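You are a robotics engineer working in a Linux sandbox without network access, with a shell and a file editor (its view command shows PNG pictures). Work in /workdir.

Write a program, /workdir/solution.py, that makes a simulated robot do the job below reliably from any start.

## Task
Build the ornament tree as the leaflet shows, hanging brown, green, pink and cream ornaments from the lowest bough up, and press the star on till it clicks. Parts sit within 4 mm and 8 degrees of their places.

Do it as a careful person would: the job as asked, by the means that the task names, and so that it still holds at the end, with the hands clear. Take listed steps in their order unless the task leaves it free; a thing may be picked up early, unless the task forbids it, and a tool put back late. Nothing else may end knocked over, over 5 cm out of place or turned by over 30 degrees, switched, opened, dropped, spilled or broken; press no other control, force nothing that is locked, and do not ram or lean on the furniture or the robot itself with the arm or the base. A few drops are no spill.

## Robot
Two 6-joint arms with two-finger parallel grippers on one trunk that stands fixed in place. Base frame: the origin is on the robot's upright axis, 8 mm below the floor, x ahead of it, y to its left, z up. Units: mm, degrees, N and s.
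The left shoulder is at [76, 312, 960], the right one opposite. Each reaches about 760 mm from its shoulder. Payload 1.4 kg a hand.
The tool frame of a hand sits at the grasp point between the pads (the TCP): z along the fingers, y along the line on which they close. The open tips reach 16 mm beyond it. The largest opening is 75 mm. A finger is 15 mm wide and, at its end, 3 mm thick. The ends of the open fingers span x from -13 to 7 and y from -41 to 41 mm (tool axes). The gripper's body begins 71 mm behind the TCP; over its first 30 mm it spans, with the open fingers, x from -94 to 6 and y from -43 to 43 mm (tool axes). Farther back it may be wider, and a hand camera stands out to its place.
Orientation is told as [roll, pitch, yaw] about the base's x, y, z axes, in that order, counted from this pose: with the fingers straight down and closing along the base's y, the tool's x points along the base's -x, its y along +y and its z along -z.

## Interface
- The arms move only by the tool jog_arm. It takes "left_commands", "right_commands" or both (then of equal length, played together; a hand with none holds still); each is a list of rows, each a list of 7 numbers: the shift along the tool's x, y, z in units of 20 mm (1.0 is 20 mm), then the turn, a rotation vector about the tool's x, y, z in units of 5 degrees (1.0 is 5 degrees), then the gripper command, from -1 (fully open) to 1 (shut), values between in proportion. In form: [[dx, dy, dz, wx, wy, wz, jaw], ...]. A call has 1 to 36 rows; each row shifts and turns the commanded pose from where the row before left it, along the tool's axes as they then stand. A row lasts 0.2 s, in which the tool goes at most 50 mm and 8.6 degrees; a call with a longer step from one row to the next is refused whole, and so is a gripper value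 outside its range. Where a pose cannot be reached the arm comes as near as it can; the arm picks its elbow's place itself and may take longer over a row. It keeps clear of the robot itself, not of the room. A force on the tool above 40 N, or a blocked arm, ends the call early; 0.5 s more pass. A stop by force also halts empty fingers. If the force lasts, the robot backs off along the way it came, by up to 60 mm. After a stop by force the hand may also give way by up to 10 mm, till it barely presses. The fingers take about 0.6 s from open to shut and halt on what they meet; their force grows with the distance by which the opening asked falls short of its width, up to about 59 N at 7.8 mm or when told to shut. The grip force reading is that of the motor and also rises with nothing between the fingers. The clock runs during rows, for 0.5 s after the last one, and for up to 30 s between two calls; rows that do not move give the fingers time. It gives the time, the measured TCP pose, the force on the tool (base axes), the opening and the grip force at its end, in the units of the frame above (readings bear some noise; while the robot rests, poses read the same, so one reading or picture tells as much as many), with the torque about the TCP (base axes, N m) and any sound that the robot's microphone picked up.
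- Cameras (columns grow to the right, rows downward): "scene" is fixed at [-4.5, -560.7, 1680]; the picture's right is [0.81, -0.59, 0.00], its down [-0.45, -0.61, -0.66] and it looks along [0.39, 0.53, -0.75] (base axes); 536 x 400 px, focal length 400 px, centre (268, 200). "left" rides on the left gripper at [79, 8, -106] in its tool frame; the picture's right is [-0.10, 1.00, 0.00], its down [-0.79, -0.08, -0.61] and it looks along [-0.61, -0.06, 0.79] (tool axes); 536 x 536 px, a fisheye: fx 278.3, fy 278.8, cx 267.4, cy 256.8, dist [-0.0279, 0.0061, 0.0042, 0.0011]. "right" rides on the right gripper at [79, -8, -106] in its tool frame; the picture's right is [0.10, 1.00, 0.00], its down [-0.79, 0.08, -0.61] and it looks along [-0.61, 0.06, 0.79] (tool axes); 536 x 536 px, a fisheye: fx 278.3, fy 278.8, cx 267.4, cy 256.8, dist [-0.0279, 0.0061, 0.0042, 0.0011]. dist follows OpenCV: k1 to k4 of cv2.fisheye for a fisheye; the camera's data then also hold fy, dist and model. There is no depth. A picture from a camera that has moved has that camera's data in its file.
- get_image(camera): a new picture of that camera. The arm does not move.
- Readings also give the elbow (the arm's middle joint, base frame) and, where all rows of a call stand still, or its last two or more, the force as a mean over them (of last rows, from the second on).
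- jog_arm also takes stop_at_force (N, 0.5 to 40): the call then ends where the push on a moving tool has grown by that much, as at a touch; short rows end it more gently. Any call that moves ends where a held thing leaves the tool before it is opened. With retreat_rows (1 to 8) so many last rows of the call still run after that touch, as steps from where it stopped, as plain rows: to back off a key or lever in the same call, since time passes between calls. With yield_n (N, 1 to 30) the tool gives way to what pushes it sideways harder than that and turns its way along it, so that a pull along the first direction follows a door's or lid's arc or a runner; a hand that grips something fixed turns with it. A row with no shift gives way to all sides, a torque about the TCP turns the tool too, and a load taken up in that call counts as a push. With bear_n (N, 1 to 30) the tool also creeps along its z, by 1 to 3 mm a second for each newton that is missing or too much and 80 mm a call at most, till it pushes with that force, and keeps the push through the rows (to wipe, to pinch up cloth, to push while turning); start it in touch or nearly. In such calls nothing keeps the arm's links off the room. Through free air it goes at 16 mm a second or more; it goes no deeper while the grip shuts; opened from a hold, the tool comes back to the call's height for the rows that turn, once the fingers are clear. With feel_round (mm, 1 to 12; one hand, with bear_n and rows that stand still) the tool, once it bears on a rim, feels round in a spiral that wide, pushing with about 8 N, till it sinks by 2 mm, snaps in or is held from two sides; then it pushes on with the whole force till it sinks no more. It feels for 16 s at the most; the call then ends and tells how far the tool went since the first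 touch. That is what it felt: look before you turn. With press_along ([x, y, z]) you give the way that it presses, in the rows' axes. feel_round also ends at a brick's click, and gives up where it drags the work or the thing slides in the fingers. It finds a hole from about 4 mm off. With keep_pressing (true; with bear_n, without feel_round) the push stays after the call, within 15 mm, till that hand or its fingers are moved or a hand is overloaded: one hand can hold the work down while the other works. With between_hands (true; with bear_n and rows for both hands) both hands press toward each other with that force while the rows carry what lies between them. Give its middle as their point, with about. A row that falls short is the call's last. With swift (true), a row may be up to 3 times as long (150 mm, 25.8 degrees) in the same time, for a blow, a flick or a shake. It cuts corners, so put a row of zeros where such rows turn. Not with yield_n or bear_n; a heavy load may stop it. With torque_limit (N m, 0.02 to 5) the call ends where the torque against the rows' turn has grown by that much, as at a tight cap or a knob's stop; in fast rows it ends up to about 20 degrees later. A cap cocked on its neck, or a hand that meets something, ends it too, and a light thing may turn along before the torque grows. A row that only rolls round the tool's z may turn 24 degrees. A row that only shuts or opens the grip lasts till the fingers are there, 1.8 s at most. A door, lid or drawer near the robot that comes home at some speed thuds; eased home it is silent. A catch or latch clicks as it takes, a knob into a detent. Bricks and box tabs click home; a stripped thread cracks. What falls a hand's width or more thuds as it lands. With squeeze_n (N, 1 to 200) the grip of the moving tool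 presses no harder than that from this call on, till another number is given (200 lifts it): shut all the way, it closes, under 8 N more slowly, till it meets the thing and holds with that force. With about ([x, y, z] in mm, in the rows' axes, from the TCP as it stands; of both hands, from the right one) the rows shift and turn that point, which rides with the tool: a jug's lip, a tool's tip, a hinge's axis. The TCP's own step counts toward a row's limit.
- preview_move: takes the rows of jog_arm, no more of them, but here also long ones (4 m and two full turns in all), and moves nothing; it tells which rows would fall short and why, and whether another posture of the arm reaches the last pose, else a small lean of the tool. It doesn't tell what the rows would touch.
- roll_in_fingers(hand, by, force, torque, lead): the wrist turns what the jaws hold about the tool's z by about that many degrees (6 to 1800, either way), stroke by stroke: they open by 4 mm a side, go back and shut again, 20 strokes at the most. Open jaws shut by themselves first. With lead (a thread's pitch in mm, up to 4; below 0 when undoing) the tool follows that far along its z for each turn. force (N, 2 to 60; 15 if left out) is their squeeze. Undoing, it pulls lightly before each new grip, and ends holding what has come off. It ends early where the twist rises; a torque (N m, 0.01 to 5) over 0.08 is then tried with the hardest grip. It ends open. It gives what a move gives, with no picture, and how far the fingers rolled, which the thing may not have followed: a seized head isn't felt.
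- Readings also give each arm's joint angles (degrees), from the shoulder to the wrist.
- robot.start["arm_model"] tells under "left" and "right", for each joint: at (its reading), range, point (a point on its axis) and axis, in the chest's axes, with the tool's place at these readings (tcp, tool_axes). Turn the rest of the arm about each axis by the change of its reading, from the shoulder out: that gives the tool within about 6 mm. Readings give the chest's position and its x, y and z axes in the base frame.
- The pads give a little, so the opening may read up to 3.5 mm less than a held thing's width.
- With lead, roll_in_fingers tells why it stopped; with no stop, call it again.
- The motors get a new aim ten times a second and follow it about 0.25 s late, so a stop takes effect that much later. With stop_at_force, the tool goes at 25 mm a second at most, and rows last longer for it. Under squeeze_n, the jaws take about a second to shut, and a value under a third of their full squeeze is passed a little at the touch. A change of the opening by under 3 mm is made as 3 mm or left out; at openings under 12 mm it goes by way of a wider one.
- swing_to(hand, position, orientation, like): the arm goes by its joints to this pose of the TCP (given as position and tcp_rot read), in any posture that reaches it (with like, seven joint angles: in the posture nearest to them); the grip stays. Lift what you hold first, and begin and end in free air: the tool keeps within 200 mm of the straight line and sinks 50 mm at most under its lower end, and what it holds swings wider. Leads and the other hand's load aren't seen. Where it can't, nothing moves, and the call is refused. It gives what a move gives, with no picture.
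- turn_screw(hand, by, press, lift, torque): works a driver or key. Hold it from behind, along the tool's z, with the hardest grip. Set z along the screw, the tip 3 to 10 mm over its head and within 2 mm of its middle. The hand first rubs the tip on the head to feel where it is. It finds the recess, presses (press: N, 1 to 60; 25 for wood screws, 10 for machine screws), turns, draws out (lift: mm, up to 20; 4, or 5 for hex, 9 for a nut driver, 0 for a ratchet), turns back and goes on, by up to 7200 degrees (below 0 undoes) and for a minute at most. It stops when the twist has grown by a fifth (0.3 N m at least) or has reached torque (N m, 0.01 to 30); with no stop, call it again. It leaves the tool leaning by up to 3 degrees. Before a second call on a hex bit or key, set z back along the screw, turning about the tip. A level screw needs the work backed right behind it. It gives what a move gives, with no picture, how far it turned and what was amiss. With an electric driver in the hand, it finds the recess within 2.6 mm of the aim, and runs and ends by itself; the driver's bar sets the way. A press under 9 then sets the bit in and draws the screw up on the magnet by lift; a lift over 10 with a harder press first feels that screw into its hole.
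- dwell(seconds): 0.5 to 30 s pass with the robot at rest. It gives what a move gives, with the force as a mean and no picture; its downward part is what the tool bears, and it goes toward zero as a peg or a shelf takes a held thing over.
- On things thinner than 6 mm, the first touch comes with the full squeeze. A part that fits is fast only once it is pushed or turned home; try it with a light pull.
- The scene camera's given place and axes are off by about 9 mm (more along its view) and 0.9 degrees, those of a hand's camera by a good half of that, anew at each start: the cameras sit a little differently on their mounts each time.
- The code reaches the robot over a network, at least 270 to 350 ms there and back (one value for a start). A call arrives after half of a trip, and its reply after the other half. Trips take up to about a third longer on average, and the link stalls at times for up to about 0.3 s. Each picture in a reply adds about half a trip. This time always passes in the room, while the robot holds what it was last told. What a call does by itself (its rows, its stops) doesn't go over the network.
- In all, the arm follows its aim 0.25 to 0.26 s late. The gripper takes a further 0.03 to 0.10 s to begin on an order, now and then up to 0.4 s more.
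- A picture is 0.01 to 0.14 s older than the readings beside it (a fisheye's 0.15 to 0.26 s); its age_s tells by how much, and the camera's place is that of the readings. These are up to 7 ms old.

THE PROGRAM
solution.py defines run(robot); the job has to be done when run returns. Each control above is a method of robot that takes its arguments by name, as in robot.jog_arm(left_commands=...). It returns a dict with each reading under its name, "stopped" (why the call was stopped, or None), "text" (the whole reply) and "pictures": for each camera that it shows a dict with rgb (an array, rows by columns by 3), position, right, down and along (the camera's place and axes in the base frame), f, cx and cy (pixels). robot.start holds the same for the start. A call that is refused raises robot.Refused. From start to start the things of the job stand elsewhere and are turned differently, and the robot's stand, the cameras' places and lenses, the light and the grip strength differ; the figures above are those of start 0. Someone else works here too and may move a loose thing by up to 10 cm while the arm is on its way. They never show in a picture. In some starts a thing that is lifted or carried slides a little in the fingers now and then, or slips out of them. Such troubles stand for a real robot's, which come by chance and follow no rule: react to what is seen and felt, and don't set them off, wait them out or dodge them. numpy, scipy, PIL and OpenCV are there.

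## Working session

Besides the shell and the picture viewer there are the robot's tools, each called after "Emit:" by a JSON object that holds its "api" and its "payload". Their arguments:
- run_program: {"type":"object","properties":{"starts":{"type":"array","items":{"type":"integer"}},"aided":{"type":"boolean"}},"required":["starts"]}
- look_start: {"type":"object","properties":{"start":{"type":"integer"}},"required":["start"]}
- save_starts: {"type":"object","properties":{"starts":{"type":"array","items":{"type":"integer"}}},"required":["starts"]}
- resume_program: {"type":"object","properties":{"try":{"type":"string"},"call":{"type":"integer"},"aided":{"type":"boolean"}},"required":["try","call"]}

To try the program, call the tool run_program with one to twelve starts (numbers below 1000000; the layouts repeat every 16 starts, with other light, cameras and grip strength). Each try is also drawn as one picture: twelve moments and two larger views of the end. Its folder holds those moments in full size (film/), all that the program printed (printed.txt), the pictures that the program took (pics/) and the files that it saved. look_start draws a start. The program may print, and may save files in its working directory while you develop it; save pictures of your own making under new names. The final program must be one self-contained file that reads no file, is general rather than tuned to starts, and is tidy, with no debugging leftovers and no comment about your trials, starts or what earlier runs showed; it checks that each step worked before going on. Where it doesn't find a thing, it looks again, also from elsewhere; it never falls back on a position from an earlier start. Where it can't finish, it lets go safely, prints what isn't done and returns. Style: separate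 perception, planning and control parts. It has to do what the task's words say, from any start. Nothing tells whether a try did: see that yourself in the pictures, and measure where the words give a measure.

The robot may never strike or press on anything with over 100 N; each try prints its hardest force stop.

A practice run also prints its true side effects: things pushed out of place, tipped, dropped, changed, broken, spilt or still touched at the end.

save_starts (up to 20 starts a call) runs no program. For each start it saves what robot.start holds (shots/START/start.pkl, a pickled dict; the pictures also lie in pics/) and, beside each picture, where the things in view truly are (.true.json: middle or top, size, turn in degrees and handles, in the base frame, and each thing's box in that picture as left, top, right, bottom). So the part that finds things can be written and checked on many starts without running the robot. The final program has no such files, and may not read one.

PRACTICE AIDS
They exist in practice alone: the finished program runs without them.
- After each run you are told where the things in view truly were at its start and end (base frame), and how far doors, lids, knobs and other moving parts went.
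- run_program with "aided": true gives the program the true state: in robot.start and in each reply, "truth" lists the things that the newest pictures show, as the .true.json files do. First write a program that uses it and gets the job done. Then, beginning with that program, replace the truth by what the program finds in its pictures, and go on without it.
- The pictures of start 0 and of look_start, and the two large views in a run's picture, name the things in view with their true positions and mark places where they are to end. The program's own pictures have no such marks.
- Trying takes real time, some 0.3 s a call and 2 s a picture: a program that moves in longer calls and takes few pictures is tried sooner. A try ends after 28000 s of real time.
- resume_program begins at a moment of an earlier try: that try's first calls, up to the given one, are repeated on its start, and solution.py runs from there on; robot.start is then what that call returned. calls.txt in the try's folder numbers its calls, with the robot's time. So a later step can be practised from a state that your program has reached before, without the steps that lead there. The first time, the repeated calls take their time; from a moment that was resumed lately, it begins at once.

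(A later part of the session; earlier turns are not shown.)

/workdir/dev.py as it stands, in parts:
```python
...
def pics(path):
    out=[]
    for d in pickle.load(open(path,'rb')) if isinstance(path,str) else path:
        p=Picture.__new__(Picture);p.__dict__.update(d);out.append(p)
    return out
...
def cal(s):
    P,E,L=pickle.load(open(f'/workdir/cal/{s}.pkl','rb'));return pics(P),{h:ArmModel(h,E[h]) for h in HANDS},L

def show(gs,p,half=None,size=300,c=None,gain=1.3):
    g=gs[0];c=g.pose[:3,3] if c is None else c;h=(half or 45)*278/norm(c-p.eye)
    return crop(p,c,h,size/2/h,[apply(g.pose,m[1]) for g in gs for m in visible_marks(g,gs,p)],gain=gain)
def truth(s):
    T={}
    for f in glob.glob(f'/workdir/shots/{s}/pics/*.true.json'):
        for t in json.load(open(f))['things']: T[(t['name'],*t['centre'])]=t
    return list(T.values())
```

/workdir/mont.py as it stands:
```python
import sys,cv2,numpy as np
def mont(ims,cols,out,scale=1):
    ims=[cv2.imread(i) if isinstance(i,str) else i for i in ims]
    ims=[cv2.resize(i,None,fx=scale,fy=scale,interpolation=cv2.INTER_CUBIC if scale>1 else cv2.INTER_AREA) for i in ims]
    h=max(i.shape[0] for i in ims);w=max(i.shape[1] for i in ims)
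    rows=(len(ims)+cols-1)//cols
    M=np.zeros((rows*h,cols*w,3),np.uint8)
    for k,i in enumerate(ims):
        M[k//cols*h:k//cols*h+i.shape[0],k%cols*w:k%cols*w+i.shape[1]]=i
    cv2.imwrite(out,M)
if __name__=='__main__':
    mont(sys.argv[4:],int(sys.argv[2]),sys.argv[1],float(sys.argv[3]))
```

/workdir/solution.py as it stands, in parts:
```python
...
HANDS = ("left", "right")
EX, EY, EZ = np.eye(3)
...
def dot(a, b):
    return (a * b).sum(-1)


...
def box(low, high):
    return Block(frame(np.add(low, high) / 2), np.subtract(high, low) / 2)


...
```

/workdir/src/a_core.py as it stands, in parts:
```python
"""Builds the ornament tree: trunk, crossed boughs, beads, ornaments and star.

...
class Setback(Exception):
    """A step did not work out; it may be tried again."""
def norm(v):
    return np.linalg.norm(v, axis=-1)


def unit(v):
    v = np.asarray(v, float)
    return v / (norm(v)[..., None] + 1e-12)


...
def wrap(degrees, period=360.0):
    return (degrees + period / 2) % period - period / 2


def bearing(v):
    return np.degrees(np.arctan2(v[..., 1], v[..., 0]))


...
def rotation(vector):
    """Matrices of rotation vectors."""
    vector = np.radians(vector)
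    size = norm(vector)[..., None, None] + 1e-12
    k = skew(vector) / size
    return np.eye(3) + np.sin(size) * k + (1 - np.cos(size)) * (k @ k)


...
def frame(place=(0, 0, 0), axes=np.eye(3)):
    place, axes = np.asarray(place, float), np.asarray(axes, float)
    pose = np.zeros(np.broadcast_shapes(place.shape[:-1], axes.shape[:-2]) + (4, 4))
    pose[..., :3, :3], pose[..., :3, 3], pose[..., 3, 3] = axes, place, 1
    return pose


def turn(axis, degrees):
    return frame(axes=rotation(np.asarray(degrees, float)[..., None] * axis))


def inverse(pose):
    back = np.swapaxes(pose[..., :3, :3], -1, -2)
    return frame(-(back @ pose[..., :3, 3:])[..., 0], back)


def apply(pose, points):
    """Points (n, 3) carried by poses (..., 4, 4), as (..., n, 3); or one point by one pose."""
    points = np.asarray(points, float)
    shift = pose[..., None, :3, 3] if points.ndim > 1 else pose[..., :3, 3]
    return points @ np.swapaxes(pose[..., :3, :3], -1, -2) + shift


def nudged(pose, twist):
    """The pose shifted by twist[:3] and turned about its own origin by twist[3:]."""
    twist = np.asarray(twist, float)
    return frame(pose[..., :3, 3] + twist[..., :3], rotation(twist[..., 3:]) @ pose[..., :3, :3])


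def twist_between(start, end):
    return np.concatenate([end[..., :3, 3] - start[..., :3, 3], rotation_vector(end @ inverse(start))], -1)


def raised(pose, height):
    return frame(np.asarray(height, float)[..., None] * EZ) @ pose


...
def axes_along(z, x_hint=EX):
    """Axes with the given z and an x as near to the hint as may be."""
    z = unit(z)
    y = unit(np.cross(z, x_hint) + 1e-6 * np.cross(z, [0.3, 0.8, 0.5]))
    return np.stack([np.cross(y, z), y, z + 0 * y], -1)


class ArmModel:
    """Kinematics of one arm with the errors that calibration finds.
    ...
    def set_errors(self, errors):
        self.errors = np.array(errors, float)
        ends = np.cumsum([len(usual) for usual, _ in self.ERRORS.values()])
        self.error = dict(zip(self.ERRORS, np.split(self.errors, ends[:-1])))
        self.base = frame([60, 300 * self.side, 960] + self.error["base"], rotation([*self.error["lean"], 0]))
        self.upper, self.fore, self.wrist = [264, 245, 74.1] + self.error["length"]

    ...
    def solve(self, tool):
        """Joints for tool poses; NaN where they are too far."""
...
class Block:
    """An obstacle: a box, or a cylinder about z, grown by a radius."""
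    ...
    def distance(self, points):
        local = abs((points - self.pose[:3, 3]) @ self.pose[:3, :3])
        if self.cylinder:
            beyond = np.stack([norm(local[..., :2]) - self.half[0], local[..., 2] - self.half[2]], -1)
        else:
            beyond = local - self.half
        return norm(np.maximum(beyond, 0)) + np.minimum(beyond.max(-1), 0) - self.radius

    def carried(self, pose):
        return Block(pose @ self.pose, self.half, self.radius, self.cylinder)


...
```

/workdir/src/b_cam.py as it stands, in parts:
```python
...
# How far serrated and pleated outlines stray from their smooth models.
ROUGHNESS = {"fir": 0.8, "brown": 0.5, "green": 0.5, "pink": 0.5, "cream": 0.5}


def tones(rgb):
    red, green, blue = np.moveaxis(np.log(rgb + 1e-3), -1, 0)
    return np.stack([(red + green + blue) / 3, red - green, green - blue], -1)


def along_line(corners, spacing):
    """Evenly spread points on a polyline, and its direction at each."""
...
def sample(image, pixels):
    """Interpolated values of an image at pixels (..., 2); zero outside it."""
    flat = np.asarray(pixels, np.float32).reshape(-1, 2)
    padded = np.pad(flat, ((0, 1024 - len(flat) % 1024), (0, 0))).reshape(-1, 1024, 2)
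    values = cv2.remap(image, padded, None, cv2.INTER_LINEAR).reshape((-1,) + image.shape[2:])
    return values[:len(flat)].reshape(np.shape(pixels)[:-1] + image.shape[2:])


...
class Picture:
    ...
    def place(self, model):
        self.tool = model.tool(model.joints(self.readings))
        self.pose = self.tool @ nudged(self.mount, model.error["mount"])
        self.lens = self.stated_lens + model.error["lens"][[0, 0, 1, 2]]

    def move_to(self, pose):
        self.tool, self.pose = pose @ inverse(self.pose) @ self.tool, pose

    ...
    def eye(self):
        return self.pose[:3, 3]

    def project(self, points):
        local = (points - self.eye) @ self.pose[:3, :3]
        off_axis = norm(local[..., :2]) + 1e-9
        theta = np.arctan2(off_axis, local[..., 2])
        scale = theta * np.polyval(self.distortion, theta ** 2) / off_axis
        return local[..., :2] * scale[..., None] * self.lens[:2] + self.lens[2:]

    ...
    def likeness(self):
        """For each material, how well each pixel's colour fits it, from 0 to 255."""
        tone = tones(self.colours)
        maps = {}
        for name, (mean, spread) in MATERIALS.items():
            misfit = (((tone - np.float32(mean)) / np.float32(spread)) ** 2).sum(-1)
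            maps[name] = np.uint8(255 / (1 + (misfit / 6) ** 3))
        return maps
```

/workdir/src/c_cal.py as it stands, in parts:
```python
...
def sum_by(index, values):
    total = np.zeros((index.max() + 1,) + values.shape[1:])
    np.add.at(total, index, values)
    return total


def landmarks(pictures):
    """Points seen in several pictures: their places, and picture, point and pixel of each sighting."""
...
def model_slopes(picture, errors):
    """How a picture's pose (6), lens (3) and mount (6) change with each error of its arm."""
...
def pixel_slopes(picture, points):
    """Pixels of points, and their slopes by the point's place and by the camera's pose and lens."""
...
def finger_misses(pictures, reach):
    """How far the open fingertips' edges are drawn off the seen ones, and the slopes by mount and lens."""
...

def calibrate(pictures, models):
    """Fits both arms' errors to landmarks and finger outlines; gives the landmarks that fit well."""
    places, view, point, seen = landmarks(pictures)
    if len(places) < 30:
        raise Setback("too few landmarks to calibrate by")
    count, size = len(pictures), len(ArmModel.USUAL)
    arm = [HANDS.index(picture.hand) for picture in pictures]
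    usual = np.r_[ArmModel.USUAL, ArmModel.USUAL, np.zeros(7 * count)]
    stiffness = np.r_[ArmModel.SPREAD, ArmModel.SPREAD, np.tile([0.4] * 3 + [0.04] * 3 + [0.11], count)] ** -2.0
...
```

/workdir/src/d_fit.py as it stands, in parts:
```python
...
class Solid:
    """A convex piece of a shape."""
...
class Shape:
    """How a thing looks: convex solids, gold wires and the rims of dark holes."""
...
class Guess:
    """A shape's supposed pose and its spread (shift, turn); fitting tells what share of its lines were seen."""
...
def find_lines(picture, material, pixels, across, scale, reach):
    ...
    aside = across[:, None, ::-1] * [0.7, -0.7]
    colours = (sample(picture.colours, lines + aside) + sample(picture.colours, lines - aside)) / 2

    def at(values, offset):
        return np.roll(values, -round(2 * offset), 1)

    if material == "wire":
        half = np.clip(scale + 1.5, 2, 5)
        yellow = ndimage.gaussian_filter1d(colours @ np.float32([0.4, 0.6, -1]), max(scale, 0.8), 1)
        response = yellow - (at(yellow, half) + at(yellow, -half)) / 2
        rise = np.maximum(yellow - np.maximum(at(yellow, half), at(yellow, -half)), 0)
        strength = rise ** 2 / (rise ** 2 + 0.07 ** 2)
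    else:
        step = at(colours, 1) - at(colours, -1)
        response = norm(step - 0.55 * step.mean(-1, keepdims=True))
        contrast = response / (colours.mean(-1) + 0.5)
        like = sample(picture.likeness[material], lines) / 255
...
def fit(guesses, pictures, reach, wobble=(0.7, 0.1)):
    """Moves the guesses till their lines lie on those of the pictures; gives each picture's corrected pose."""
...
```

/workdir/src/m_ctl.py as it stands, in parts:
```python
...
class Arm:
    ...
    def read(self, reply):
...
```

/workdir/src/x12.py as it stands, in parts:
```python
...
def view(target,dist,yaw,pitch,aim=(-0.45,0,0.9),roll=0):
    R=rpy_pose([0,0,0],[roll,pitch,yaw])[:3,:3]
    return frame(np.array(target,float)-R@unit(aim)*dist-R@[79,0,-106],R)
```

```bash
cd /workdir; python3 - <<'E'
s=open('src/c_cal.py').read()
s=s[:s.index('def calibrate')]
s+='''def block_rows(values, columns, width):
    shape = (values.shape[0] * values.shape[1], width * values.shape[2])
    return sparse.bsr_matrix((values, columns, np.arange(len(values) + 1)), shape).tocsr()


class Calibration:
    """Fits both arms' errors to the landmarks and finger outlines in a set of pictures."""

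    SIZE = len(ArmModel.USUAL)

    def __init__(self, pictures, models):
        self.pictures, self.models = pictures, models
        self.places, self.view, self.point, self.seen = landmarks(pictures)
        if len(self.places) < 30:
            raise Setback("too few landmarks to calibrate by")
        count, size = len(pictures), self.SIZE
        # Besides its arm's errors, each picture has a small shift and turn and some play in the first joint.
        spread = np.r_[ArmModel.SPREAD, ArmModel.SPREAD, np.tile([0.4] * 3 + [0.04] * 3 + [0.11], count)]
        self.state = np.r_[models["left"].errors, models["right"].errors, np.zeros(7 * count)]
        self.stiffness = np.diag(spread ** -2.0)
        self.pull = self.stiffness @ np.r_[ArmModel.USUAL, ArmModel.USUAL, np.zeros(7 * count)]
        self.chain = np.zeros((count, 9, len(spread)))
        for k, picture in enumerate(pictures):
            slopes, first = model_slopes(picture, models[picture.hand].errors), HANDS.index(picture.hand) * size
            self.chain[k, :, first:first + size] = slopes[:9]
            self.chain[k, :6, 2 * size + 7 * k:2 * size + 7 * k + 7] = np.column_stack([np.eye(6), slopes[:6, 0]])
        for tolerance in (12, 8, 6, 4, 3, 2, 1.5, 1, 1, 0.7, 0.7):
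            self.improve(tolerance)
        if np.median(self.miss) > 1:
            raise Setback("the pictures do not agree with one another")

    def level(self, tilt, pictures):
        """Takes out the tilt with which an upright thing showed in some of the pictures."""
        rows = self.chain[[picture in pictures for picture in self.pictures], 3:5].mean(0) / 0.02
        self.stiffness += rows.T @ rows
        self.pull += rows.T @ (rows @ self.state - tilt[:2] / 0.02)
        for tolerance in (0.7, 1, 0.7, 0.7):
            self.improve(tolerance)

    def improve(self, tolerance):
        parts = [pixel_slopes(picture, self.places[self.point[self.view == k]]) for k, picture in enumerate(self.pictures)]
        pixels, by_place, by_camera = map(np.concatenate, zip(*parts))
        self.miss = norm(pixels - self.seen)
        weight = (2 / np.sqrt(1 + (self.miss / tolerance) ** 2))[:, None, None]
        by_place, residual, count = by_place * weight, ((pixels - self.seen) * weight[:, 0]).ravel(), len(self.places)
        cameras = block_rows(by_camera * weight, self.view, len(self.pictures))
        points = block_rows(by_place, self.point, count)
        spread = np.linalg.inv(sum_by(self.point, np.swapaxes(by_place, 1, 2) @ by_place) + 1e-4 * np.eye(3))
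        freedom, coupling = block_rows(spread, np.arange(count), count), cameras.T @ points
        flat = self.chain.reshape(-1, len(self.state))
        normal = flat.T @ ((cameras.T @ cameras - coupling @ freedom @ coupling.T) @ flat) + self.stiffness
        slope = flat.T @ (cameras.T @ residual - coupling @ (freedom @ (points.T @ residual)))
        for k, hand in enumerate(HANDS, 1):
            rows, misses = finger_misses([p for p in self.pictures if p.hand == hand], 3 + 2 * tolerance)
            own = slice(k * self.SIZE - 9, k * self.SIZE)
            normal[own, own] += rows.T @ rows
            slope[own] += rows.T @ misses
        step = -np.linalg.solve(normal, slope + self.stiffness @ self.state - self.pull)
        self.places = self.places - (freedom @ (points.T @ residual + coupling.T @ (flat @ step))).reshape(-1, 3)
        self.state += step
        self.cloud = self.places[(sum_by(self.point, 1.0 * (self.miss < 1)) >= 3) & (np.trace(spread, 0, 1, 2) < 50)]
        for k, hand in enumerate(HANDS):
            self.models[hand].set_errors(self.state[k * self.SIZE:(k + 1) * self.SIZE])
        for picture, chain in zip(self.pictures, self.chain):
            picture.place(self.models[picture.hand])
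            picture.move_to(nudged(picture.pose, chain[:6, 2 * self.SIZE:] @ self.state[2 * self.SIZE:]))


'''
open('src/c_cal.py','w').write(s)
s=open('src/b_cam.py').read()
s=s.replace('''model.error["lens"][[0, 0, 1, 2]]
''','''model.error["lens"][[0, 0, 1, 2]]
        vars(self).pop("free", None)
''')
s=s.replace('''        return maps
''','''        ridge = cv2.morphologyEx(self.colours @ YELLOW, cv2.MORPH_TOPHAT, np.ones((7, 7), np.uint8))
        maps["wire"] = np.uint8(255 * cv2.GaussianBlur(cv2.dilate(np.clip(ridge / 0.12 - 0.5, 0, 1), None), (0, 0), 1))
        return maps
''').replace('''"cream": 0.5}
''','''"cream": 0.5}
YELLOW = np.float32([0.4, 0.6, -1])
''')
open('src/b_cam.py','w').write(s)
s=open('src/d_fit.py').read().replace('colours @ np.float32([0.4, 0.6, -1])','colours @ YELLOW')
open('src/d_fit.py','w').write(s)
E
cat > src/e_kit.py <<'E'
# =============================================================================
# Perception: the kit
# =============================================================================

POST, PIN, DISC, BOARD, RAIL = 225.0, 16.0, 16.0, 18.0, 8.0
RING_HEIGHT, RING_RADIUS = 42.0, 12.0
# A hook's root, dip and tip, from the end of the bough.
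HOOK = np.array([[0, 0, 4.4], [13.4, 0, -1], [27, 0, 7]])
STAR_TUBE = 44.0


def circle(radius, count=24):
    return radius * rotation(np.linspace(0, 360, count + 1)[:, None] * EZ)[:, :, 0]


def lathe(*profile):
    return np.concatenate([circle(1.005 * radius) + height * EZ for radius, height in profile])


def globe(radius, height=0.0):
    return lathe(*((radius * np.cos(a), height + radius * np.sin(a)) for a in np.radians(np.linspace(-89, 89, 9))))


def mirrored(*corners):
    return np.array([np.multiply(c, signs) for c in corners for signs in itertools.product((1.0, -1.0), repeat=3)])


def square_holes(height):
    rims = mirrored((5.2, 5.2, height - 1.2))
    return [rims[::2], rims[1::2]]


def drum(radius, low, high, rounding=0.0):
    return Block(frame([0, 0, (low + high) / 2]), np.subtract([radius, radius, (high - low) / 2], rounding), rounding, True)


def leaning(tilts, spins):
    return np.array([turn(EY, tilt) @ turn(EZ, spin) for tilt in tilts for spin in (spins if tilt % 180 else [0])])


@dataclass(eq=False)
class Kind:
    """A kind of part, in a frame that stands upright on the finished tree."""

    name: str
    family: str
    shape: Shape
    blocks: list
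    spheres: np.ndarray
    alike: np.ndarray
    rests: np.ndarray
    height: float = 0.0

    @property
    def material(self):
        return self.shape.solids[0].material

    @cached_property
    def corners(self):
        return np.concatenate([solid.corners for solid in self.shape.solids] + list(self.shape.wires))

    @cached_property
    def probes(self):
        """Points within the part, by the material that they should show."""
        probes = {}
        for solid in self.shape.solids:
            inner = 0.25 * solid.centre + 0.75 * solid.corners[::1 + len(solid.corners) // 20]
            probes.setdefault(solid.material, []).append(inner)
        for wire in self.shape.wires:
            probes.setdefault("wire", []).append(along_line(wire, 4)[0])
        return {material: np.concatenate(points) for material, points in probes.items()}

    def lowest(self, pose):
        return apply(pose, self.corners)[..., 2].min(-1)


def bough(name, length):
    hooks = [(HOOK + length * EX) * [sign, 1, 1] for sign in (1, -1)]
    shape = Shape([Solid("fir", mirrored((16, 12, 5.8), (length, 5.5, 5.8)))], hooks, square_holes(6.3))
    blocks = [Block(frame(), half) for half in ((length, 9, 6), (length * 0.6, 13, 6))]
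    spheres = [(x, 0, 0, 7) for x in np.linspace(-length - 21, length + 21, int(length / 5) + 5)]
    return Kind(name, "bough", shape, blocks + [Block(frame(3 * EZ), (length + 28, 1, 5))], np.array(spheres),
                turn(EZ, [0, 180]), np.array([turn(EX, tilt) for tilt in (0, 90, 180)]), 12.0)


def ornament(name, material, body):
    ring = circle(RING_RADIUS, 32)[:, ::-1] + RING_HEIGHT * EZ
    blocks = [Block(frame(), radius=22), Block(frame(25 * EZ), radius=6),
              drum(13, -1.5, 1.5).carried(frame(RING_HEIGHT * EZ) @ turn(EY, 90))]
    spheres = np.array([(0, 0, 0, 22), (0, 0, 25, 6), *((*point, 2) for point in ring[:-1:4])])
    return Kind(name, "ornament", Shape([Solid(material, body), Solid("wood", globe(6, 25))], [ring]), blocks, spheres,
                turn(EZ, [0, 180]), leaning((0, 30, 56, 79, 101, 124), range(0, 180, 30)))


def star():
    kite = np.array([(x, y, z) for y in (4.9, -4.9) for x, z in ((0, 30), (8.2, 11.3), (-8.2, 11.3), (0, -14))])
    solids = [Solid("gold", apply(turn(EY, 72 * k), kite)) for k in range(5)]
    solids.append(Solid("gold", lathe((4.8, -8), (9.9, -20), (9.9, -STAR_TUBE))))
    points = [turn(EY, 72 * k) @ frame(19 * EZ) for k in range(5)]
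    blocks = [drum(10, -STAR_TUBE, -10), Block(frame(), (12, 5, 12)), *(Block(pose, (0, 0, 7), 5) for pose in points)]
    spheres = [(0, 0, -35, 10.5), (0, 0, -22, 10), (0, 0, 0, 8), *((*apply(pose, 5 * EZ), 6) for pose in points)]
    return Kind("star", "star", Shape(solids, holes=[circle(3.7) - (STAR_TUBE - 1) * EZ]), blocks, np.array(spheres),
                turn(EZ, [0, 180]), turn(EX, [0, 70, 95, 115]))


QUARTERS = turn(EZ, [0, 90, 180, 270])
STAND = Shape([Solid("wood", mirrored((5, 5, POST / 2)) - POST / 2 * EZ), Solid("wood", lathe((3.45, 0), (3.45, PIN))),
               Solid("walnut", lathe((77, -POST), (80, -POST - 3), (80, -POST - 12)))])
STAND_BLOCKS = [drum(7, -POST, PIN), drum(80, -POST - DISC, -POST)]
TRUNK = Kind("trunk", "trunk", Shape([Solid("walnut", lathe((19, -32.5), (13.9, 32.5)))], holes=square_holes(32.5)),
             [drum(19, -32.5, -10), drum(17.3, -10, 10), drum(15.8, 10, 32.5)],
             np.array([(0, 0, -15, 19), (0, 0, 0, 17), (0, 0, 18, 16.0)]), QUARTERS, leaning((0, 94.5, 180), (0, 30, 60)), 65.0)
BARREL = lathe(*((r, sign * z) for sign in (1, -1) for r, z in ((15.4, 0), (14.9, 6), (13.4, 12), (10.2, 17.6))))
BEAD = Kind("bead", "bead", Shape([Solid("wood", BARREL)], holes=square_holes(17.5)), [drum(15.5, -17.5, 17.5, 6)],
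            np.array([(0, 0, 3, 15.5), (0, 0, -3, 15.5)]), np.concatenate([QUARTERS, QUARTERS @ turn(EX, 180)]),
            leaning((0, 90), (0, 30, 60)), 35.0)
BOUGHS = [bough("longest bough", 97), bough("long bough", 79), bough("short bough", 59), bough("shortest bough", 41)]
DROP = lathe((1, -22), (14.3, -14), (21.4, -5), (20.8, 3), (12.7, 12), (1, 21))
ORNAMENTS = [ornament("brown ball", "brown", globe(21.7)), ornament("green ball", "green", globe(21.7)),
             ornament("pink drop", "pink", DROP), ornament("cream drop", "cream", DROP)]
STAR = star()
KIT = {BEAD: 3, TRUNK: 1, STAR: 1, **dict.fromkeys(BOUGHS, 1), **dict.fromkeys(ORNAMENTS, 2)}


E
cat > src/f_find.py <<'E'
# =============================================================================
# Perception: finding the stand, the furniture and the parts
# =============================================================================

CELL = 3.0


def plane_grid(centre, half, height):
    steps = [np.arange(-h, h + 1, CELL) + c for c, h in zip(centre, np.broadcast_to(half, 2))]
    return np.stack(np.meshgrid(*steps, [height], indexing="ij"), -1)[:, :, 0]


def votes(pictures, material, points):
    """How well the pictures agree that these points show the material; near pictures count more."""
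    total, weights = 0.0, 1e-9
    for picture in pictures:
        pixels = picture.project(points)
        weight = sample(picture.free, pixels) * (300 / np.maximum(norm(points - picture.eye), 200)) ** 3
        total, weights = total + weight * sample(picture.likeness[material], pixels) / 255, weights + weight
    return total / (weights + 0.1)


def showing(pictures, points, most):
    """The nearest pictures that have most of the points in view."""
    good = [picture for picture in pictures if sample(picture.free, picture.project(points)).mean() > 0.6]
    return sorted(good, key=lambda picture: norm(picture.eye - points.mean(0)))[:most]


def peaks(score, count, apart):
    tops = np.argwhere((score == ndimage.maximum_filter(score, round(2 * apart / CELL))) & (score > 0.04))
    return [tuple(top) for top in sorted(tops, key=lambda top: -score[tuple(top)])[:count]]


def find_stand(pictures):
    """The pose of the post's shoulder, and the pictures that it was found in."""
    grid = plane_grid((450, 100), (350, 550), 750)
    disc = ndimage.gaussian_filter(votes(pictures, "walnut", grid), 35 / CELL)
    post = sum(votes(pictures, "wood", grid + height * EZ) for height in (90, 130, 170, 210)) / 4
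    for top in peaks(np.sqrt(disc * ndimage.gaussian_filter(post, 1)), 3, 40):
        start = frame(grid[top] + POST * EZ)
        views = showing(pictures, apply(start, np.linspace(0, -POST, 8)[:, None] * EZ), 10)
        guesses = [Guess(STAND, raised(start, z) @ turn(EZ, yaw), (10, 10, 20, 2, 2, 20))
                   for z, yaw in ((0, 0), (-8, 30), (8, 60))]
        for guess in guesses:
            fit([guess], views, 14)
        best = max(guesses, key=lambda guess: guess.support)
        if best.support > 0.4:
            return best.pose, views
    raise Setback("the stand is not to be seen")


E
cat > t2.py <<'E'
exec(open('dev.py').read())
for s in map(int,sys.argv[1:]):
    P=pics(glob.glob(f'runs/00[67]_start{s}/pics.pkl')[0]);M={h:ArmModel(h) for h in HANDS};t0=time.time()
    C=Calibration(P,M);T,V=find_stand(P);C.level(np.degrees(np.cross(EZ,T[:3,2])),V);T,V=find_stand(P)
    t=[t for t in truth(s) if 'stand' in t['name']][0];d=T[:3,3]-np.add(t['centre'],[0,0,112.5])
    print(s,round(time.time()-t0),d,np.degrees(np.cross(EZ,T[:3,2])),wrap(bearing(T[:3,0])-t['yaw'],90).round(1),np.median(C.miss).round(2),np.array([M[h].error['offset'][1] for h in HANDS]))
    for p in P: p.__dict__.pop('likeness');p.__dict__.pop('colours')
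    pickle.dump(([p.__dict__ for p in P],{h:M[h].errors for h in HANDS},(C.cloud,T)),open(f'cal/{s}.pkl','wb'))
E
timeout 550 python3 t2.py 0 1 2 3 4 5 6 7 > o1 2>&1 & timeout 550 python3 t2.py 8 9 10 11 12 13 14 15 > o2 2>&1; wait; cat o1 o2; cp t2.py mkcal.py
cat > t3.py <<'E'
exec(open('dev.py').read())
import warnings;warnings.simplefilter('ignore')
ims=[]
for s in range(16):
    P,M,(L,T)=cal(s);g=plane_grid((520,150),(450,780),T[2,3]-241+12)
    C=np.array([np.where(sample(p.free,p.project(g))[...,None]>0,sample(p.colours,p.project(g)),np.nan) for p in P])
    D=np.array([norm(g-p.eye) for p in P])+1e4*np.isnan(C[...,0]);C[D>np.sort(D,0)[4]]=np.nan
    im=np.uint8(np.nan_to_num(np.nanmedian(C,0)*125).clip(0,255))[...,::-1].copy()
    for l in L:
        if T[2,3]-200<l[2]: cv2.circle(im,tuple(int(v) for v in ((l-g[0,0])/CELL)[[1,0]]),1,(255,0,0),-1)
    im=im[::-1,::-1].copy();cv2.putText(im,str(s),(10,30),0,1,(0,0,255),2);ims.append(im)
mont(ims,4,'v/a.png')
E
timeout 200 python3 t3.py
```

```text
0 11 [-4.05  6.72 -2.37] [-0.03  0.18  0.  ] -2.4 0.19 [-0.41  0.44]
1 10 [ 3.37  3.43 -4.01] [-0.02  0.15  0.  ] 3.6 0.22 [-0.11  0.16]
2 10 [-1.96 -6.28 -2.1 ] [ 0.01  0.04 -0.  ] -7.1 0.19 [0.12 0.15]
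3 10 [-0.22 -0.23 -0.71] [-0.14  0.07  0.  ] -5.9 0.22 [-0.03 -0.29]
4 10 [-0.87  0.49 -1.09] [ 0.04  0.08 -0.  ] 0.9 0.17 [0.14 0.11]
5 11 [ 5.09  5.86 -0.39] [-0.17  0.2   0.  ] -0.2 0.2 [-0.13 -0.15]
6 10 [ 5.9  -1.34  2.42] [-0.05  0.11  0.  ] 2.6 0.19 [-0.19  0.04]
7 10 [ 1.03  2.5  -4.15] [-0.01  0.14  0.  ] 0.1 0.18 [-0.02  0.02]
8 10 [ 0.89  0.41 -0.26] [-0.09  0.27  0.  ] -1.1 0.2 [-0.08 -0.18]
9 10 [10.59  1.2  -2.51] [-0.08  0.21  0.  ] 3.0 0.21 [-0.16  0.09]
10 11 [-11.81  -4.16  -0.4 ] [-0.02  0.15  0.  ] -7.5 0.2 [-0.18  0.34]
11 10 [0.09 1.22 0.38] [-0.07  0.43  0.  ] -0.8 0.22 [0.25 0.47]
12 10 [ 9.62 -2.83 -6.56] [ 0.02  0.27 -0.  ] 2.2 0.2 [0.08 0.37]
13 11 [-3.62 -0.08 -1.19] [-0.07  0.17  0.  ] 0.2 0.19 [-0.32  0.09]
14 11 [-1.94  2.26 -0.85] [-0.01  0.25  0.  ] -1.6 0.18 [ 0.18 -0.02]
15 10 [-2.17  1.78 -3.31] [-0.08  0.23  0.  ] -2.5 0.18 [0.1  0.31]
```

View /workdir/v/a.png

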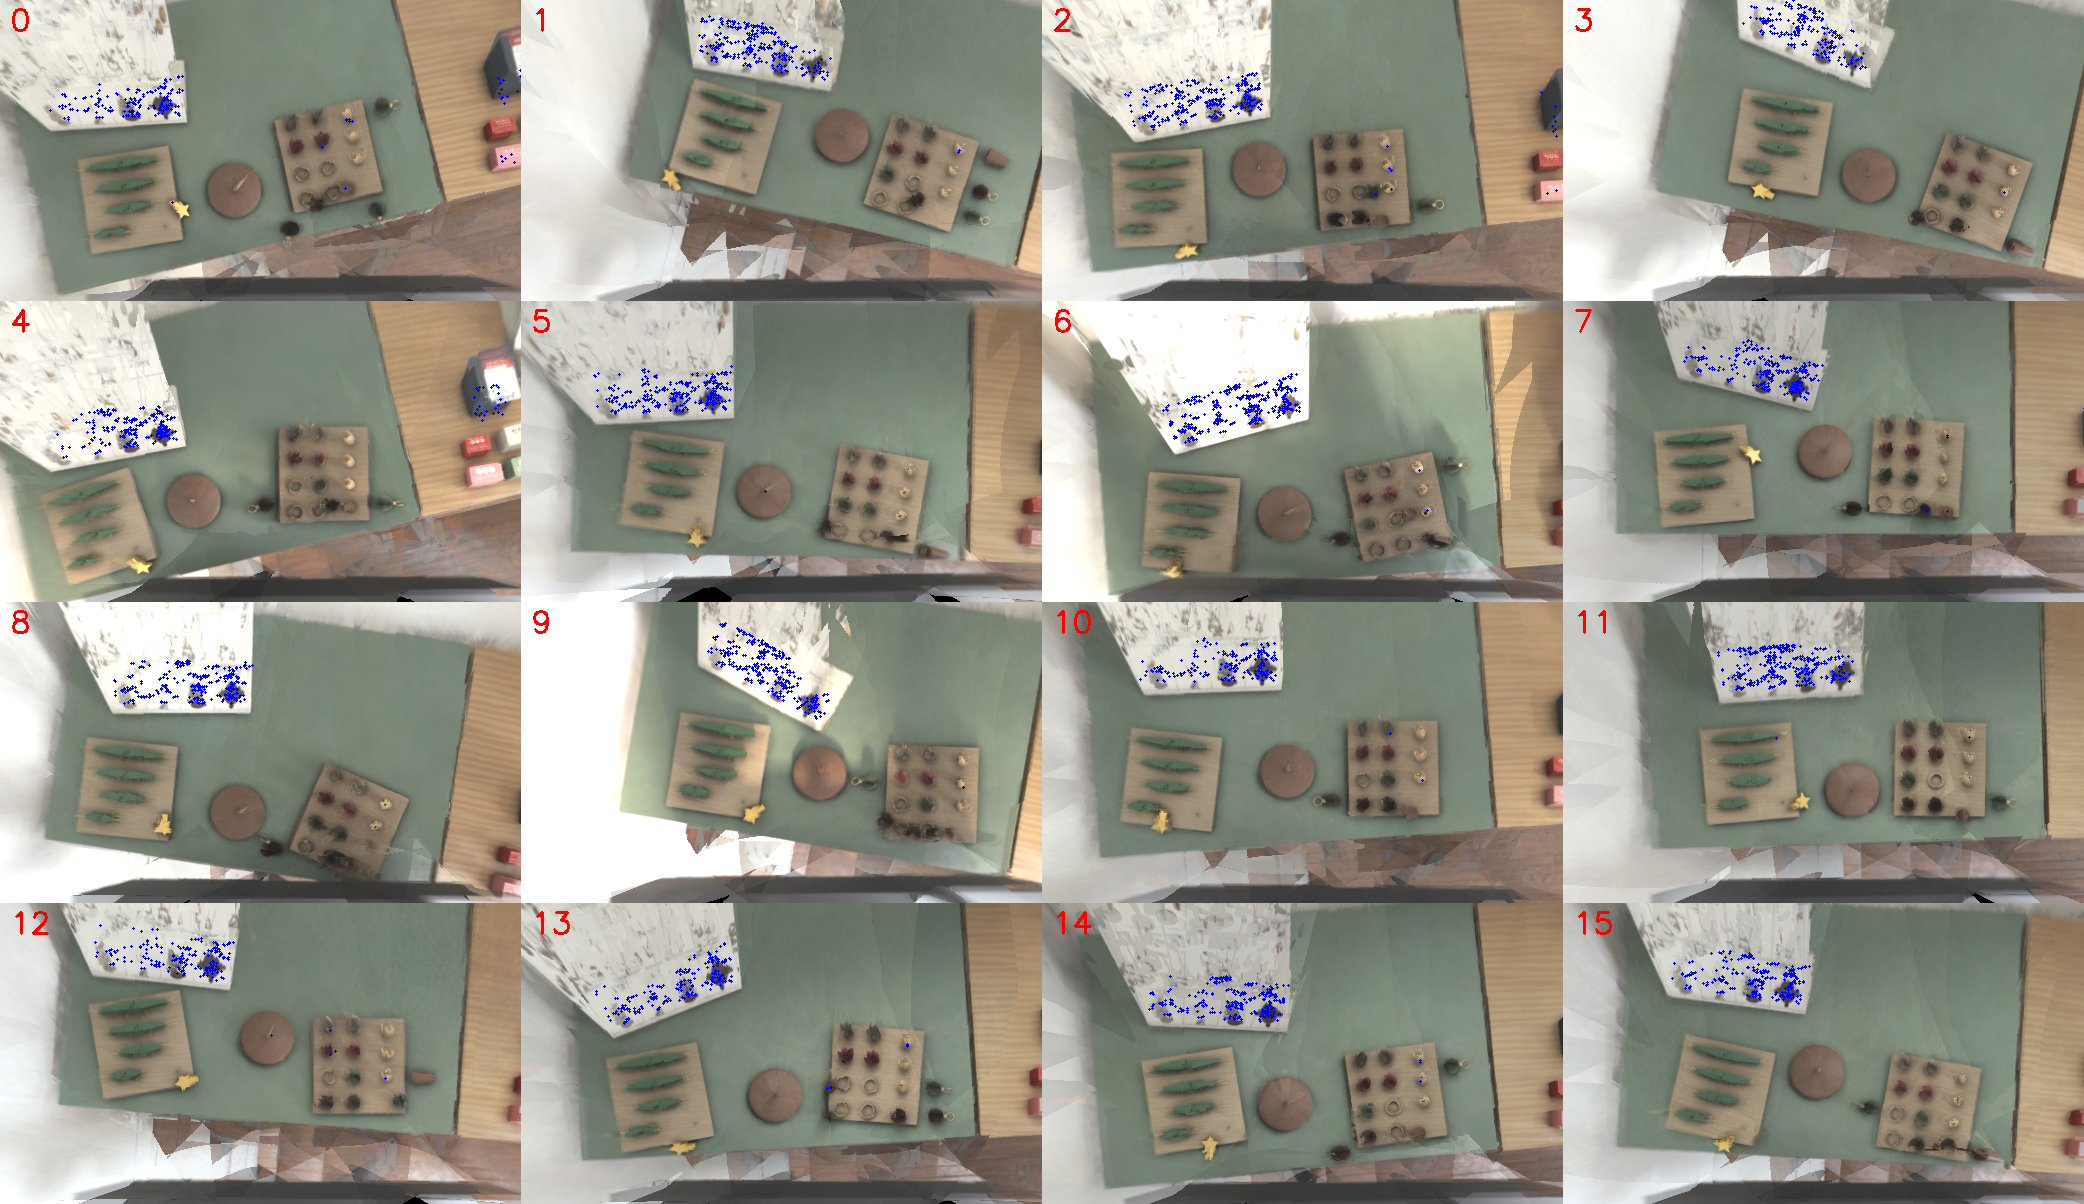

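```bash
cd /workdir; cat >> src/f_find.py <<'E'
def slab(centre, yaw, half, low, high):
    return Block(frame([*centre[:2], (low + high) / 2]) @ turn(EZ, yaw), np.array([*half, (high - low) / 2]))


def find_furniture(pictures, height):
    """The table top and the two boards on it, the left board first."""
    grid = plane_grid((600, 150), (600, 950), height)
    green = ndimage.gaussian_filter(votes(pictures, "table", grid), 1)
    labels, _ = ndimage.label(ndimage.binary_opening(green > 0.35, iterations=2))
    large = np.bincount(labels.ravel())[labels] * (labels > 0) > 1000
    centre, size, yaw = cv2.minAreaRect(np.float32(grid[large][:, :2]))
    if size[0] > size[1]:
        size, yaw = size[::-1], yaw + 90
    table = slab(centre, wrap(yaw, 180), np.divide(size, 2), height - 300, height)
    wood = votes(pictures, "board", grid + BOARD * EZ) * (table.distance(grid) < 1)
    boards = []
    for _ in range(2):
        options = []
        for yaw in np.arange(-44.0, 45, 2):
            turning = cv2.getRotationMatrix2D(np.divide(wood.shape[::-1], 2), -yaw, 1)
            turned = cv2.warpAffine(wood, turning, wood.shape[::-1])
            score = cv2.blur(turned, (91, 95)) - 0.8 * cv2.blur(turned, (101, 105))
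            _, best, _, cell = cv2.minMaxLoc(score)
            options.append((best, yaw, grid[0, 0, :2] + CELL * (cv2.invertAffineTransform(turning) @ [*cell, 1])[::-1]))
        _, yaw, centre = max(options, key=lambda option: option[0])
        boards.append(slab(centre, yaw, (147, 140), height - 20, height + BOARD))
        wood *= boards[-1].distance(grid) > 20
    return table, sorted(boards, key=lambda board: -board.pose[1, 3])


def find_leaflet(cloud, table, height):
    """The leaflet as a slanted slab: the plane that holds most landmarks above the table."""
    points = cloud[(cloud[:, 2] > height + 25) & (table.distance(cloud - 350 * EZ) < 50)]
    if len(points) < 20:
        raise Setback("the leaflet is not to be seen")
    a, b, c = np.random.default_rng(0).choice(points, (3, 300))
    normals = unit(np.cross(b - a, c - a))
    on_plane = (abs(normals @ points.T - dot(normals, a)[:, None]) < 5) & (norm(normals) > 0.5)[:, None]
    points = points[on_plane[on_plane.sum(1).argmax()]]
    pose = frame(points.mean(0), axes_along(np.linalg.svd(points - points.mean(0))[2][2], EZ))
    low, high = np.percentile(apply(inverse(pose), points)[:, 1], [1, 99])
    foot, margin = (height - pose[2, 3]) / pose[2, 0], max(LEAFLET[0] - (high - low) - 15, 30)
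    return box((foot, low - margin, -6), (foot + LEAFLET[1], high + margin, 6)).carried(pose)


def resting_poses(kind, place, floors):
    """Every way in which the part might rest about a place."""
    turned = (turn(EZ, np.arange(0, 360, 12))[:, None] @ kind.rests).reshape(-1, 4, 4)
    lifted = raised(turned, -kind.lowest(turned))
    return np.concatenate([frame([*place[:2], floor]) @ lifted for floor in floors])


def colour_match(kind, pictures, poses):
    return np.prod([votes(pictures, material, apply(poses, points)).mean(-1) + 0.1
                    for material, points in kind.probes.items()], 0) ** (1 / len(kind.probes)) - 0.1


def settle(kind, pictures, place, floors):
    """The best fit of a part that rests near a place, with its merit."""
    views = showing(pictures, place + mirrored((15, 15, 10)), 5)
    if not views:
        return 0.0, None
    poses, best = resting_poses(kind, place, floors), (0.0, None)
    for reach, count in ((10, 1), (5, 3)):
        match = colour_match(kind, views, poses)
        for _ in range(count):
            guess = Guess(kind.shape, poses[match.argmax()], (reach, reach, reach / 2, 8, 8, 12))
            match[norm(twist_between(guess.pose @ kind.alike, poses[:, None])[..., 3:]).min(1) < 25] = 0
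            fit([guess], views, reach)
            merit = np.mean([guess.support, *guess.seen.values()]) * colour_match(kind, views, guess.pose) ** 0.5
            best = max(best, (merit, guess), key=lambda option: option[0])
        if best[0] < 0.12:
            break
        poses = frame(best[1].pose[:3, 3], resting_poses(kind, place, floors[:1])[:, :3, :3])
    return best


def find_parts(kind, pictures, centre, half, floors, count):
    """Fits of a kind of part in a region of the table, as (merit, guess), the best first."""
    scores, thickness = [], -kind.lowest(kind.rests).max()
    for floor in floors:
        grid = plane_grid(centre, half, floor + thickness)
        level = votes(pictures, kind.material, grid) ** 2
        scores.append(ndimage.gaussian_filter(level, 9 / CELL) - ndimage.gaussian_filter(level, 26 / CELL))
    score = np.max(scores, 0)
    places = []
    for top in peaks(score, 20 if kind.family == "bough" else count, 22):
        labels, _ = ndimage.label(score > 0.4 * score[top])
        patch = grid[labels == labels[top]] if kind.family == "bough" else grid[top][None]
        if all(norm(patch.mean(0) - place) > 20 for place in places):
            places.append(patch.mean(0))
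    found = [settle(kind, pictures, place, floors) for place in places[:count]]
    return sorted((option for option in found if option[1]), key=lambda option: -option[0])


E
sed -i 's/^STAR_TUBE = 44.0/STAR_TUBE = 44.0\nLEAFLET = (430.0, 330.0)/' src/e_kit.py
cat >> dev.py <<'E'
def true_places(s,kind,T):
    t=truth(s);st=[x for x in t if 'stand' in x['name']][0];d=T[:3,3]-np.add(st['centre'],[0,0,112.5])
    w=kind.name.split();return [(x['centre']+d,x['yaw'],x['tilt']) for x in t if all(a in x['name'].split() for a in w) and (kind is not TRUNK or 'turned' in x['name'])]
E
cat > t2.py <<'E'
exec(open('dev.py').read())
for s in map(int,sys.argv[1:]):
    P,M,(L,T)=cal(s);h=T[2,3]-241;t0=time.time();table,B=find_furniture(P,h);lf=find_leaflet(L,table,h);F={};out=''
    for kind,n in KIT.items():
        f=find_parts(kind,P,(430,100),(330,720),[h+BOARD+RAIL] if kind.family=='bough' else [h,h+BOARD],4 if kind.family=='bough' else n+2);F[kind.name]=[(m,g.pose) for m,g in f]
        tp=true_places(s,kind,T);out+=' '+kind.name[:5]+':'+','.join(f"{m*100:.0f}"+('' if any(norm(g.pose[:2,3]-c[:2])<20 for c,_,_ in tp) else '?') for m,g in f[:n+1])
    print(s,round(time.time()-t0),(table.half[:2]*2).round(),out,flush=True)
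    pickle.dump((F,[b.__dict__ for b in (table,*B,lf)]),open(f'cal/f{s}.pkl','wb'))
E
timeout 570 python3 t2.py 0 1 2 3 4 5 6 7 > o1 2>&1 & timeout 570 python3 t2.py 8 9 10 11 12 13 14 15 > o2 2>&1; wait; cat o1 o2; cp t2.py mkfind.py
```

```text
0 29 [ 790. 1205.]  bead:86,84,80,13? trunk:54,16? star:29? longe:53,35? long :65,43? short:67,42? short:54,44? brown:57,55,11? green:44?,42,3? pink :49,46,8? cream:50,44?,5?
1 30 [ 795. 1204.]  bead:83,80,79,20? trunk:14?,10? star:69? longe:42,29? long :47,29? short:57,28? short:59,37? brown:73,51,35? green:57,50,8? pink :51,47 cream:54,51?,7?
2 29 [ 785. 1196.]  bead:84,81,78,15? trunk:48,11? star:25? longe:51,30? long :46,42? short:47,39? short:45,40? brown:58,58,30? green:48,10?,9? pink :45,44,7? cream:46?,42,13?
3 28 [ 790. 1202.]  bead:85,81,80,17? trunk:7?,5? star:27? longe:45,21? long :50,30? short:70,31? short:73,41? brown:70,65,29? green:56,56,6? pink :59,51 cream:62,54?,7?
4 28 [ 787. 1192.]  bead:87,86,80,23? trunk:58,10? star:31? longe:58,30? long :42,41? short:49,35? short:47,40? brown:71,56,22? green:48,33?,5? pink :49,37,7? cream:46?,43,6?
5 29 [ 787. 1204.]  bead:75,75,74,9? trunk:24?,19 star:17? longe:52,32? long :56,34? short:65,35? short:54,40? brown:49,39,37? green:52,44,12? pink :48,46,7? cream:55,52?,7?
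6 28 [ 781. 1195.]  bead:77,75,22?,12? trunk:39,5? star:34? longe:68,18? long :64,40? short:54,38? short:50,37? brown:45,39,10? green:53,20?,10? pink :57,45,9? cream:53,52?,9?
7 28 [ 789. 1200.]  bead:48,24,21,12? trunk:57,7? star:28? longe:51,33? long :59,35? short:62,33? short:56,38? brown:55,51,11? green:48,46,3? pink :40,39,9? cream:43,41?,20?
8 29 [ 786. 1201.]  bead:87,81,66,8? trunk:25?,13? star:23? longe:66,41? long :63,41? short:58,41? short:46,43? brown:49,22,7? green:51,46,7? pink :52,51,10? cream:54?,50,13?
9 26 [ 788. 1191.]  bead:86,84,12?,11? trunk:9?,7? star:20? longe:54,30? long :50,35? short:53,31? short:72,35? brown:58,51,13? green:53,8?,5? pink :46,45 cream:43?,43,7?
10 30 [ 787. 1199.]  bead:85,84,82,34? trunk:48,18? star:55? longe:60,37? long :59,39? short:62,37? short:43?,40 brown:55,55,12? green:49,10?,3? pink :44,42,7? cream:47,43?,12?
11 27 [ 780. 1202.]  bead:73,68,66,6? trunk:54,4? star:27? longe:54,30? long :57,33? short:60,34? short:68,37? brown:59,50,9? green:53,9?,8? pink :45,43 cream:49?,47,9?
12 30 [ 792. 1204.]  bead:79,74,70,8? trunk:15,8? star:28? longe:55,33? long :54,35? short:62,34? short:65,36? brown:55,47,24? green:52,45,14? pink :43,41,7? cream:49,46?,9?
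13 28 [ 790. 1203.]  bead:77,71,69,17? trunk:53,7? star:68? longe:49,19? long :52,38? short:58,35? short:50,40? brown:72,51,12? green:47,15?,3? pink :46,46,8? cream:50?,47,11?
14 29 [ 790. 1203.]  bead:65,65,12?,8? trunk:67,8? star:28? longe:48,34? long :59,34? short:66,37? short:58,43? brown:56,35,12? green:51,49,15? pink :46,40,9? cream:49,48?,16?
15 27 [ 787. 1204.]  bead:11?,11?,9?,8? trunk:23?,6? star:26? longe:36,21? long :38?,18? short:69,35? short:53,40? brown:47,40,30? green:42,11?,5? pink :46,37,7? cream:47,43?,9?
```

```bash
cd /workdir; cat > t2.py <<'E'
exec(open('dev.py').read())
S={};rng=np.random.default_rng(0)
for s in range(16):
    P,M,(L,T)=cal(s);h=T[2,3]-241;F,B=pickle.load(open(f'cal/f{s}.pkl','rb'));B=[Block(**b) for b in B]
    def add(m,W,n=4):
        for p in showing(P,W,n):
            uv=p.project(W);c=tones(sample(p.colours,uv))[sample(p.free,uv)>0];S.setdefault(m,[]).append(np.c_[c,[s]*len(c)])
    for kind,n in KIT.items():
        tp=true_places(s,kind,T)
        for m,pose in F[kind.name][:n]:
            if kind is STAR or any(norm(pose[:2,3]-c[:2])<20 for c,_,_ in tp):
                so=kind.shape.solids[0];pts=so.corners[rng.integers(len(so.corners),size=60)]*rng.uniform(0.2,0.85,(60,1))
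                if kind is STAR: pts=np.r_[rng.uniform(-1,1,(40,3))*[9,3,9],rng.uniform(-1,1,(30,3))*[6,6,8]-30*EZ]
                add(kind.material,apply(pose,pts))
    add('post',apply(T,rng.uniform(-1,1,(40,3))*[2,2,100]-110*EZ));add('disc',apply(T,rng.uniform(-1,1,(40,3))*[50,50,0]-225*EZ))
    add('board',apply(B[1].pose,rng.uniform(-1,1,(60,3))*[130,10,0]+[0,-120,19]));add('board',apply(B[2].pose,rng.uniform(-1,1,(60,3))*[130,10,0]+[0,-45,19]))
    add('table',apply(T,circle(100,60)-241*EZ));add('table',apply(B[2].pose,rng.uniform(-1,1,(60,3))*[100,30,0]+[0,-190,1]))
S={k:np.concatenate(v) for k,v in S.items()};pickle.dump(S,open('tones.pkl','wb'))
A=np.full((600,1800,3),255,np.uint8)
cols=dict(wood=(0,160,255),post=(255,0,255),walnut=(0,0,200),disc=(100,100,255),gold=(0,220,220),fir=(0,200,0),brown=(0,0,0),green=(200,0,0),pink=(180,100,255),cream=(150,150,150),board=(30,80,130),table=(200,200,0))
for k,c in cols.items():
    v=S[k];q=np.percentile(v[:,:3],[16,50,84],axis=0);print(k,q[1],(q[2]-q[0])/2)
    for l,a,b,_ in v[rng.integers(len(v),size=1200)]:
        for x,y in((250+a*400,450-b*400),(850+a*400,200-l*200),(1350+b*400,200-l*200)): cv2.circle(A,(int(x),int(y)),1,c,-1)
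cv2.imwrite('v/a.png',A)
for k in('wood','board','walnut','table'): print(k,(100*np.array([np.median(S[k][S[k][:,3]==s,:3],0) if (S[k][:,3]==s).any() else [0,0,0] for s in range(16)]).T).astype(int))
E
timeout 500 python3 t2.py
```

```text
wood [0.22 0.14 0.26] [0.34 0.03 0.03]
post [0.24 0.14 0.25] [0.19 0.02 0.02]
walnut [-0.31  0.22  0.15] [0.25 0.03 0.03]
disc [-0.21  0.2   0.14] [0.12 0.02 0.03]
gold [0.32 0.15 0.51] [0.17 0.02 0.05]
fir [-0.3  -0.23  0.21] [0.12 0.03 0.02]
brown [-1.06  0.12  0.08] [0.32 0.04 0.07]
green [-0.71 -0.06  0.15] [0.36 0.07 0.04]
pink [-0.78  0.39  0.03] [0.36 0.07 0.06]
cream [-0.5   0.07  0.11] [0.31 0.02 0.03]
board [0.1  0.11 0.17] [0.12 0.02 0.02]
table [-0.02 -0.09  0.12] [0.11 0.01 0.02]
wood [[30 24 22 25 41 17 29 12  2 26 20 13 26 12  8  0]
 [14 13 15 13 15 13 14 11 16 15 15 12 12 14 12  0]
 [26 25 26 24 26 24 26 24 27 26 26 24 24 25 24  0]]
board [[ 3 11  3 13 -2  3  0 13  6  8  7 11 12 16 13 11]
 [11 11 11 11 11 11 11 10 12 12 11 10 11 11 10 10]
 [17 16 17 16 16 16 16 17 17 18 16 17 16 17 17 17]]
walnut [[-29   0 -40   0 -17   0 -32 -39   0   0 -28 -40 -17 -45 -38   0]
 [ 21   0  21   0  25   0  21  21   0   0  20  20  21  20  23   0]
 [ 14   0  14   0  17   0  13  14   0   0  14  14  12  15  16   0]]
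table [[ -2 -10  -5  -1   0   4 -13   3  -8   8  -2   0  -6   0   1   0]
 [ -9  -7  -7  -9  -9  -9  -9  -9  -8  -7  -9  -9  -8  -8  -9  -9]
 [ 12  11  12  11  12  11  10  11  10  13  11  11  10  10  11  11]]
```

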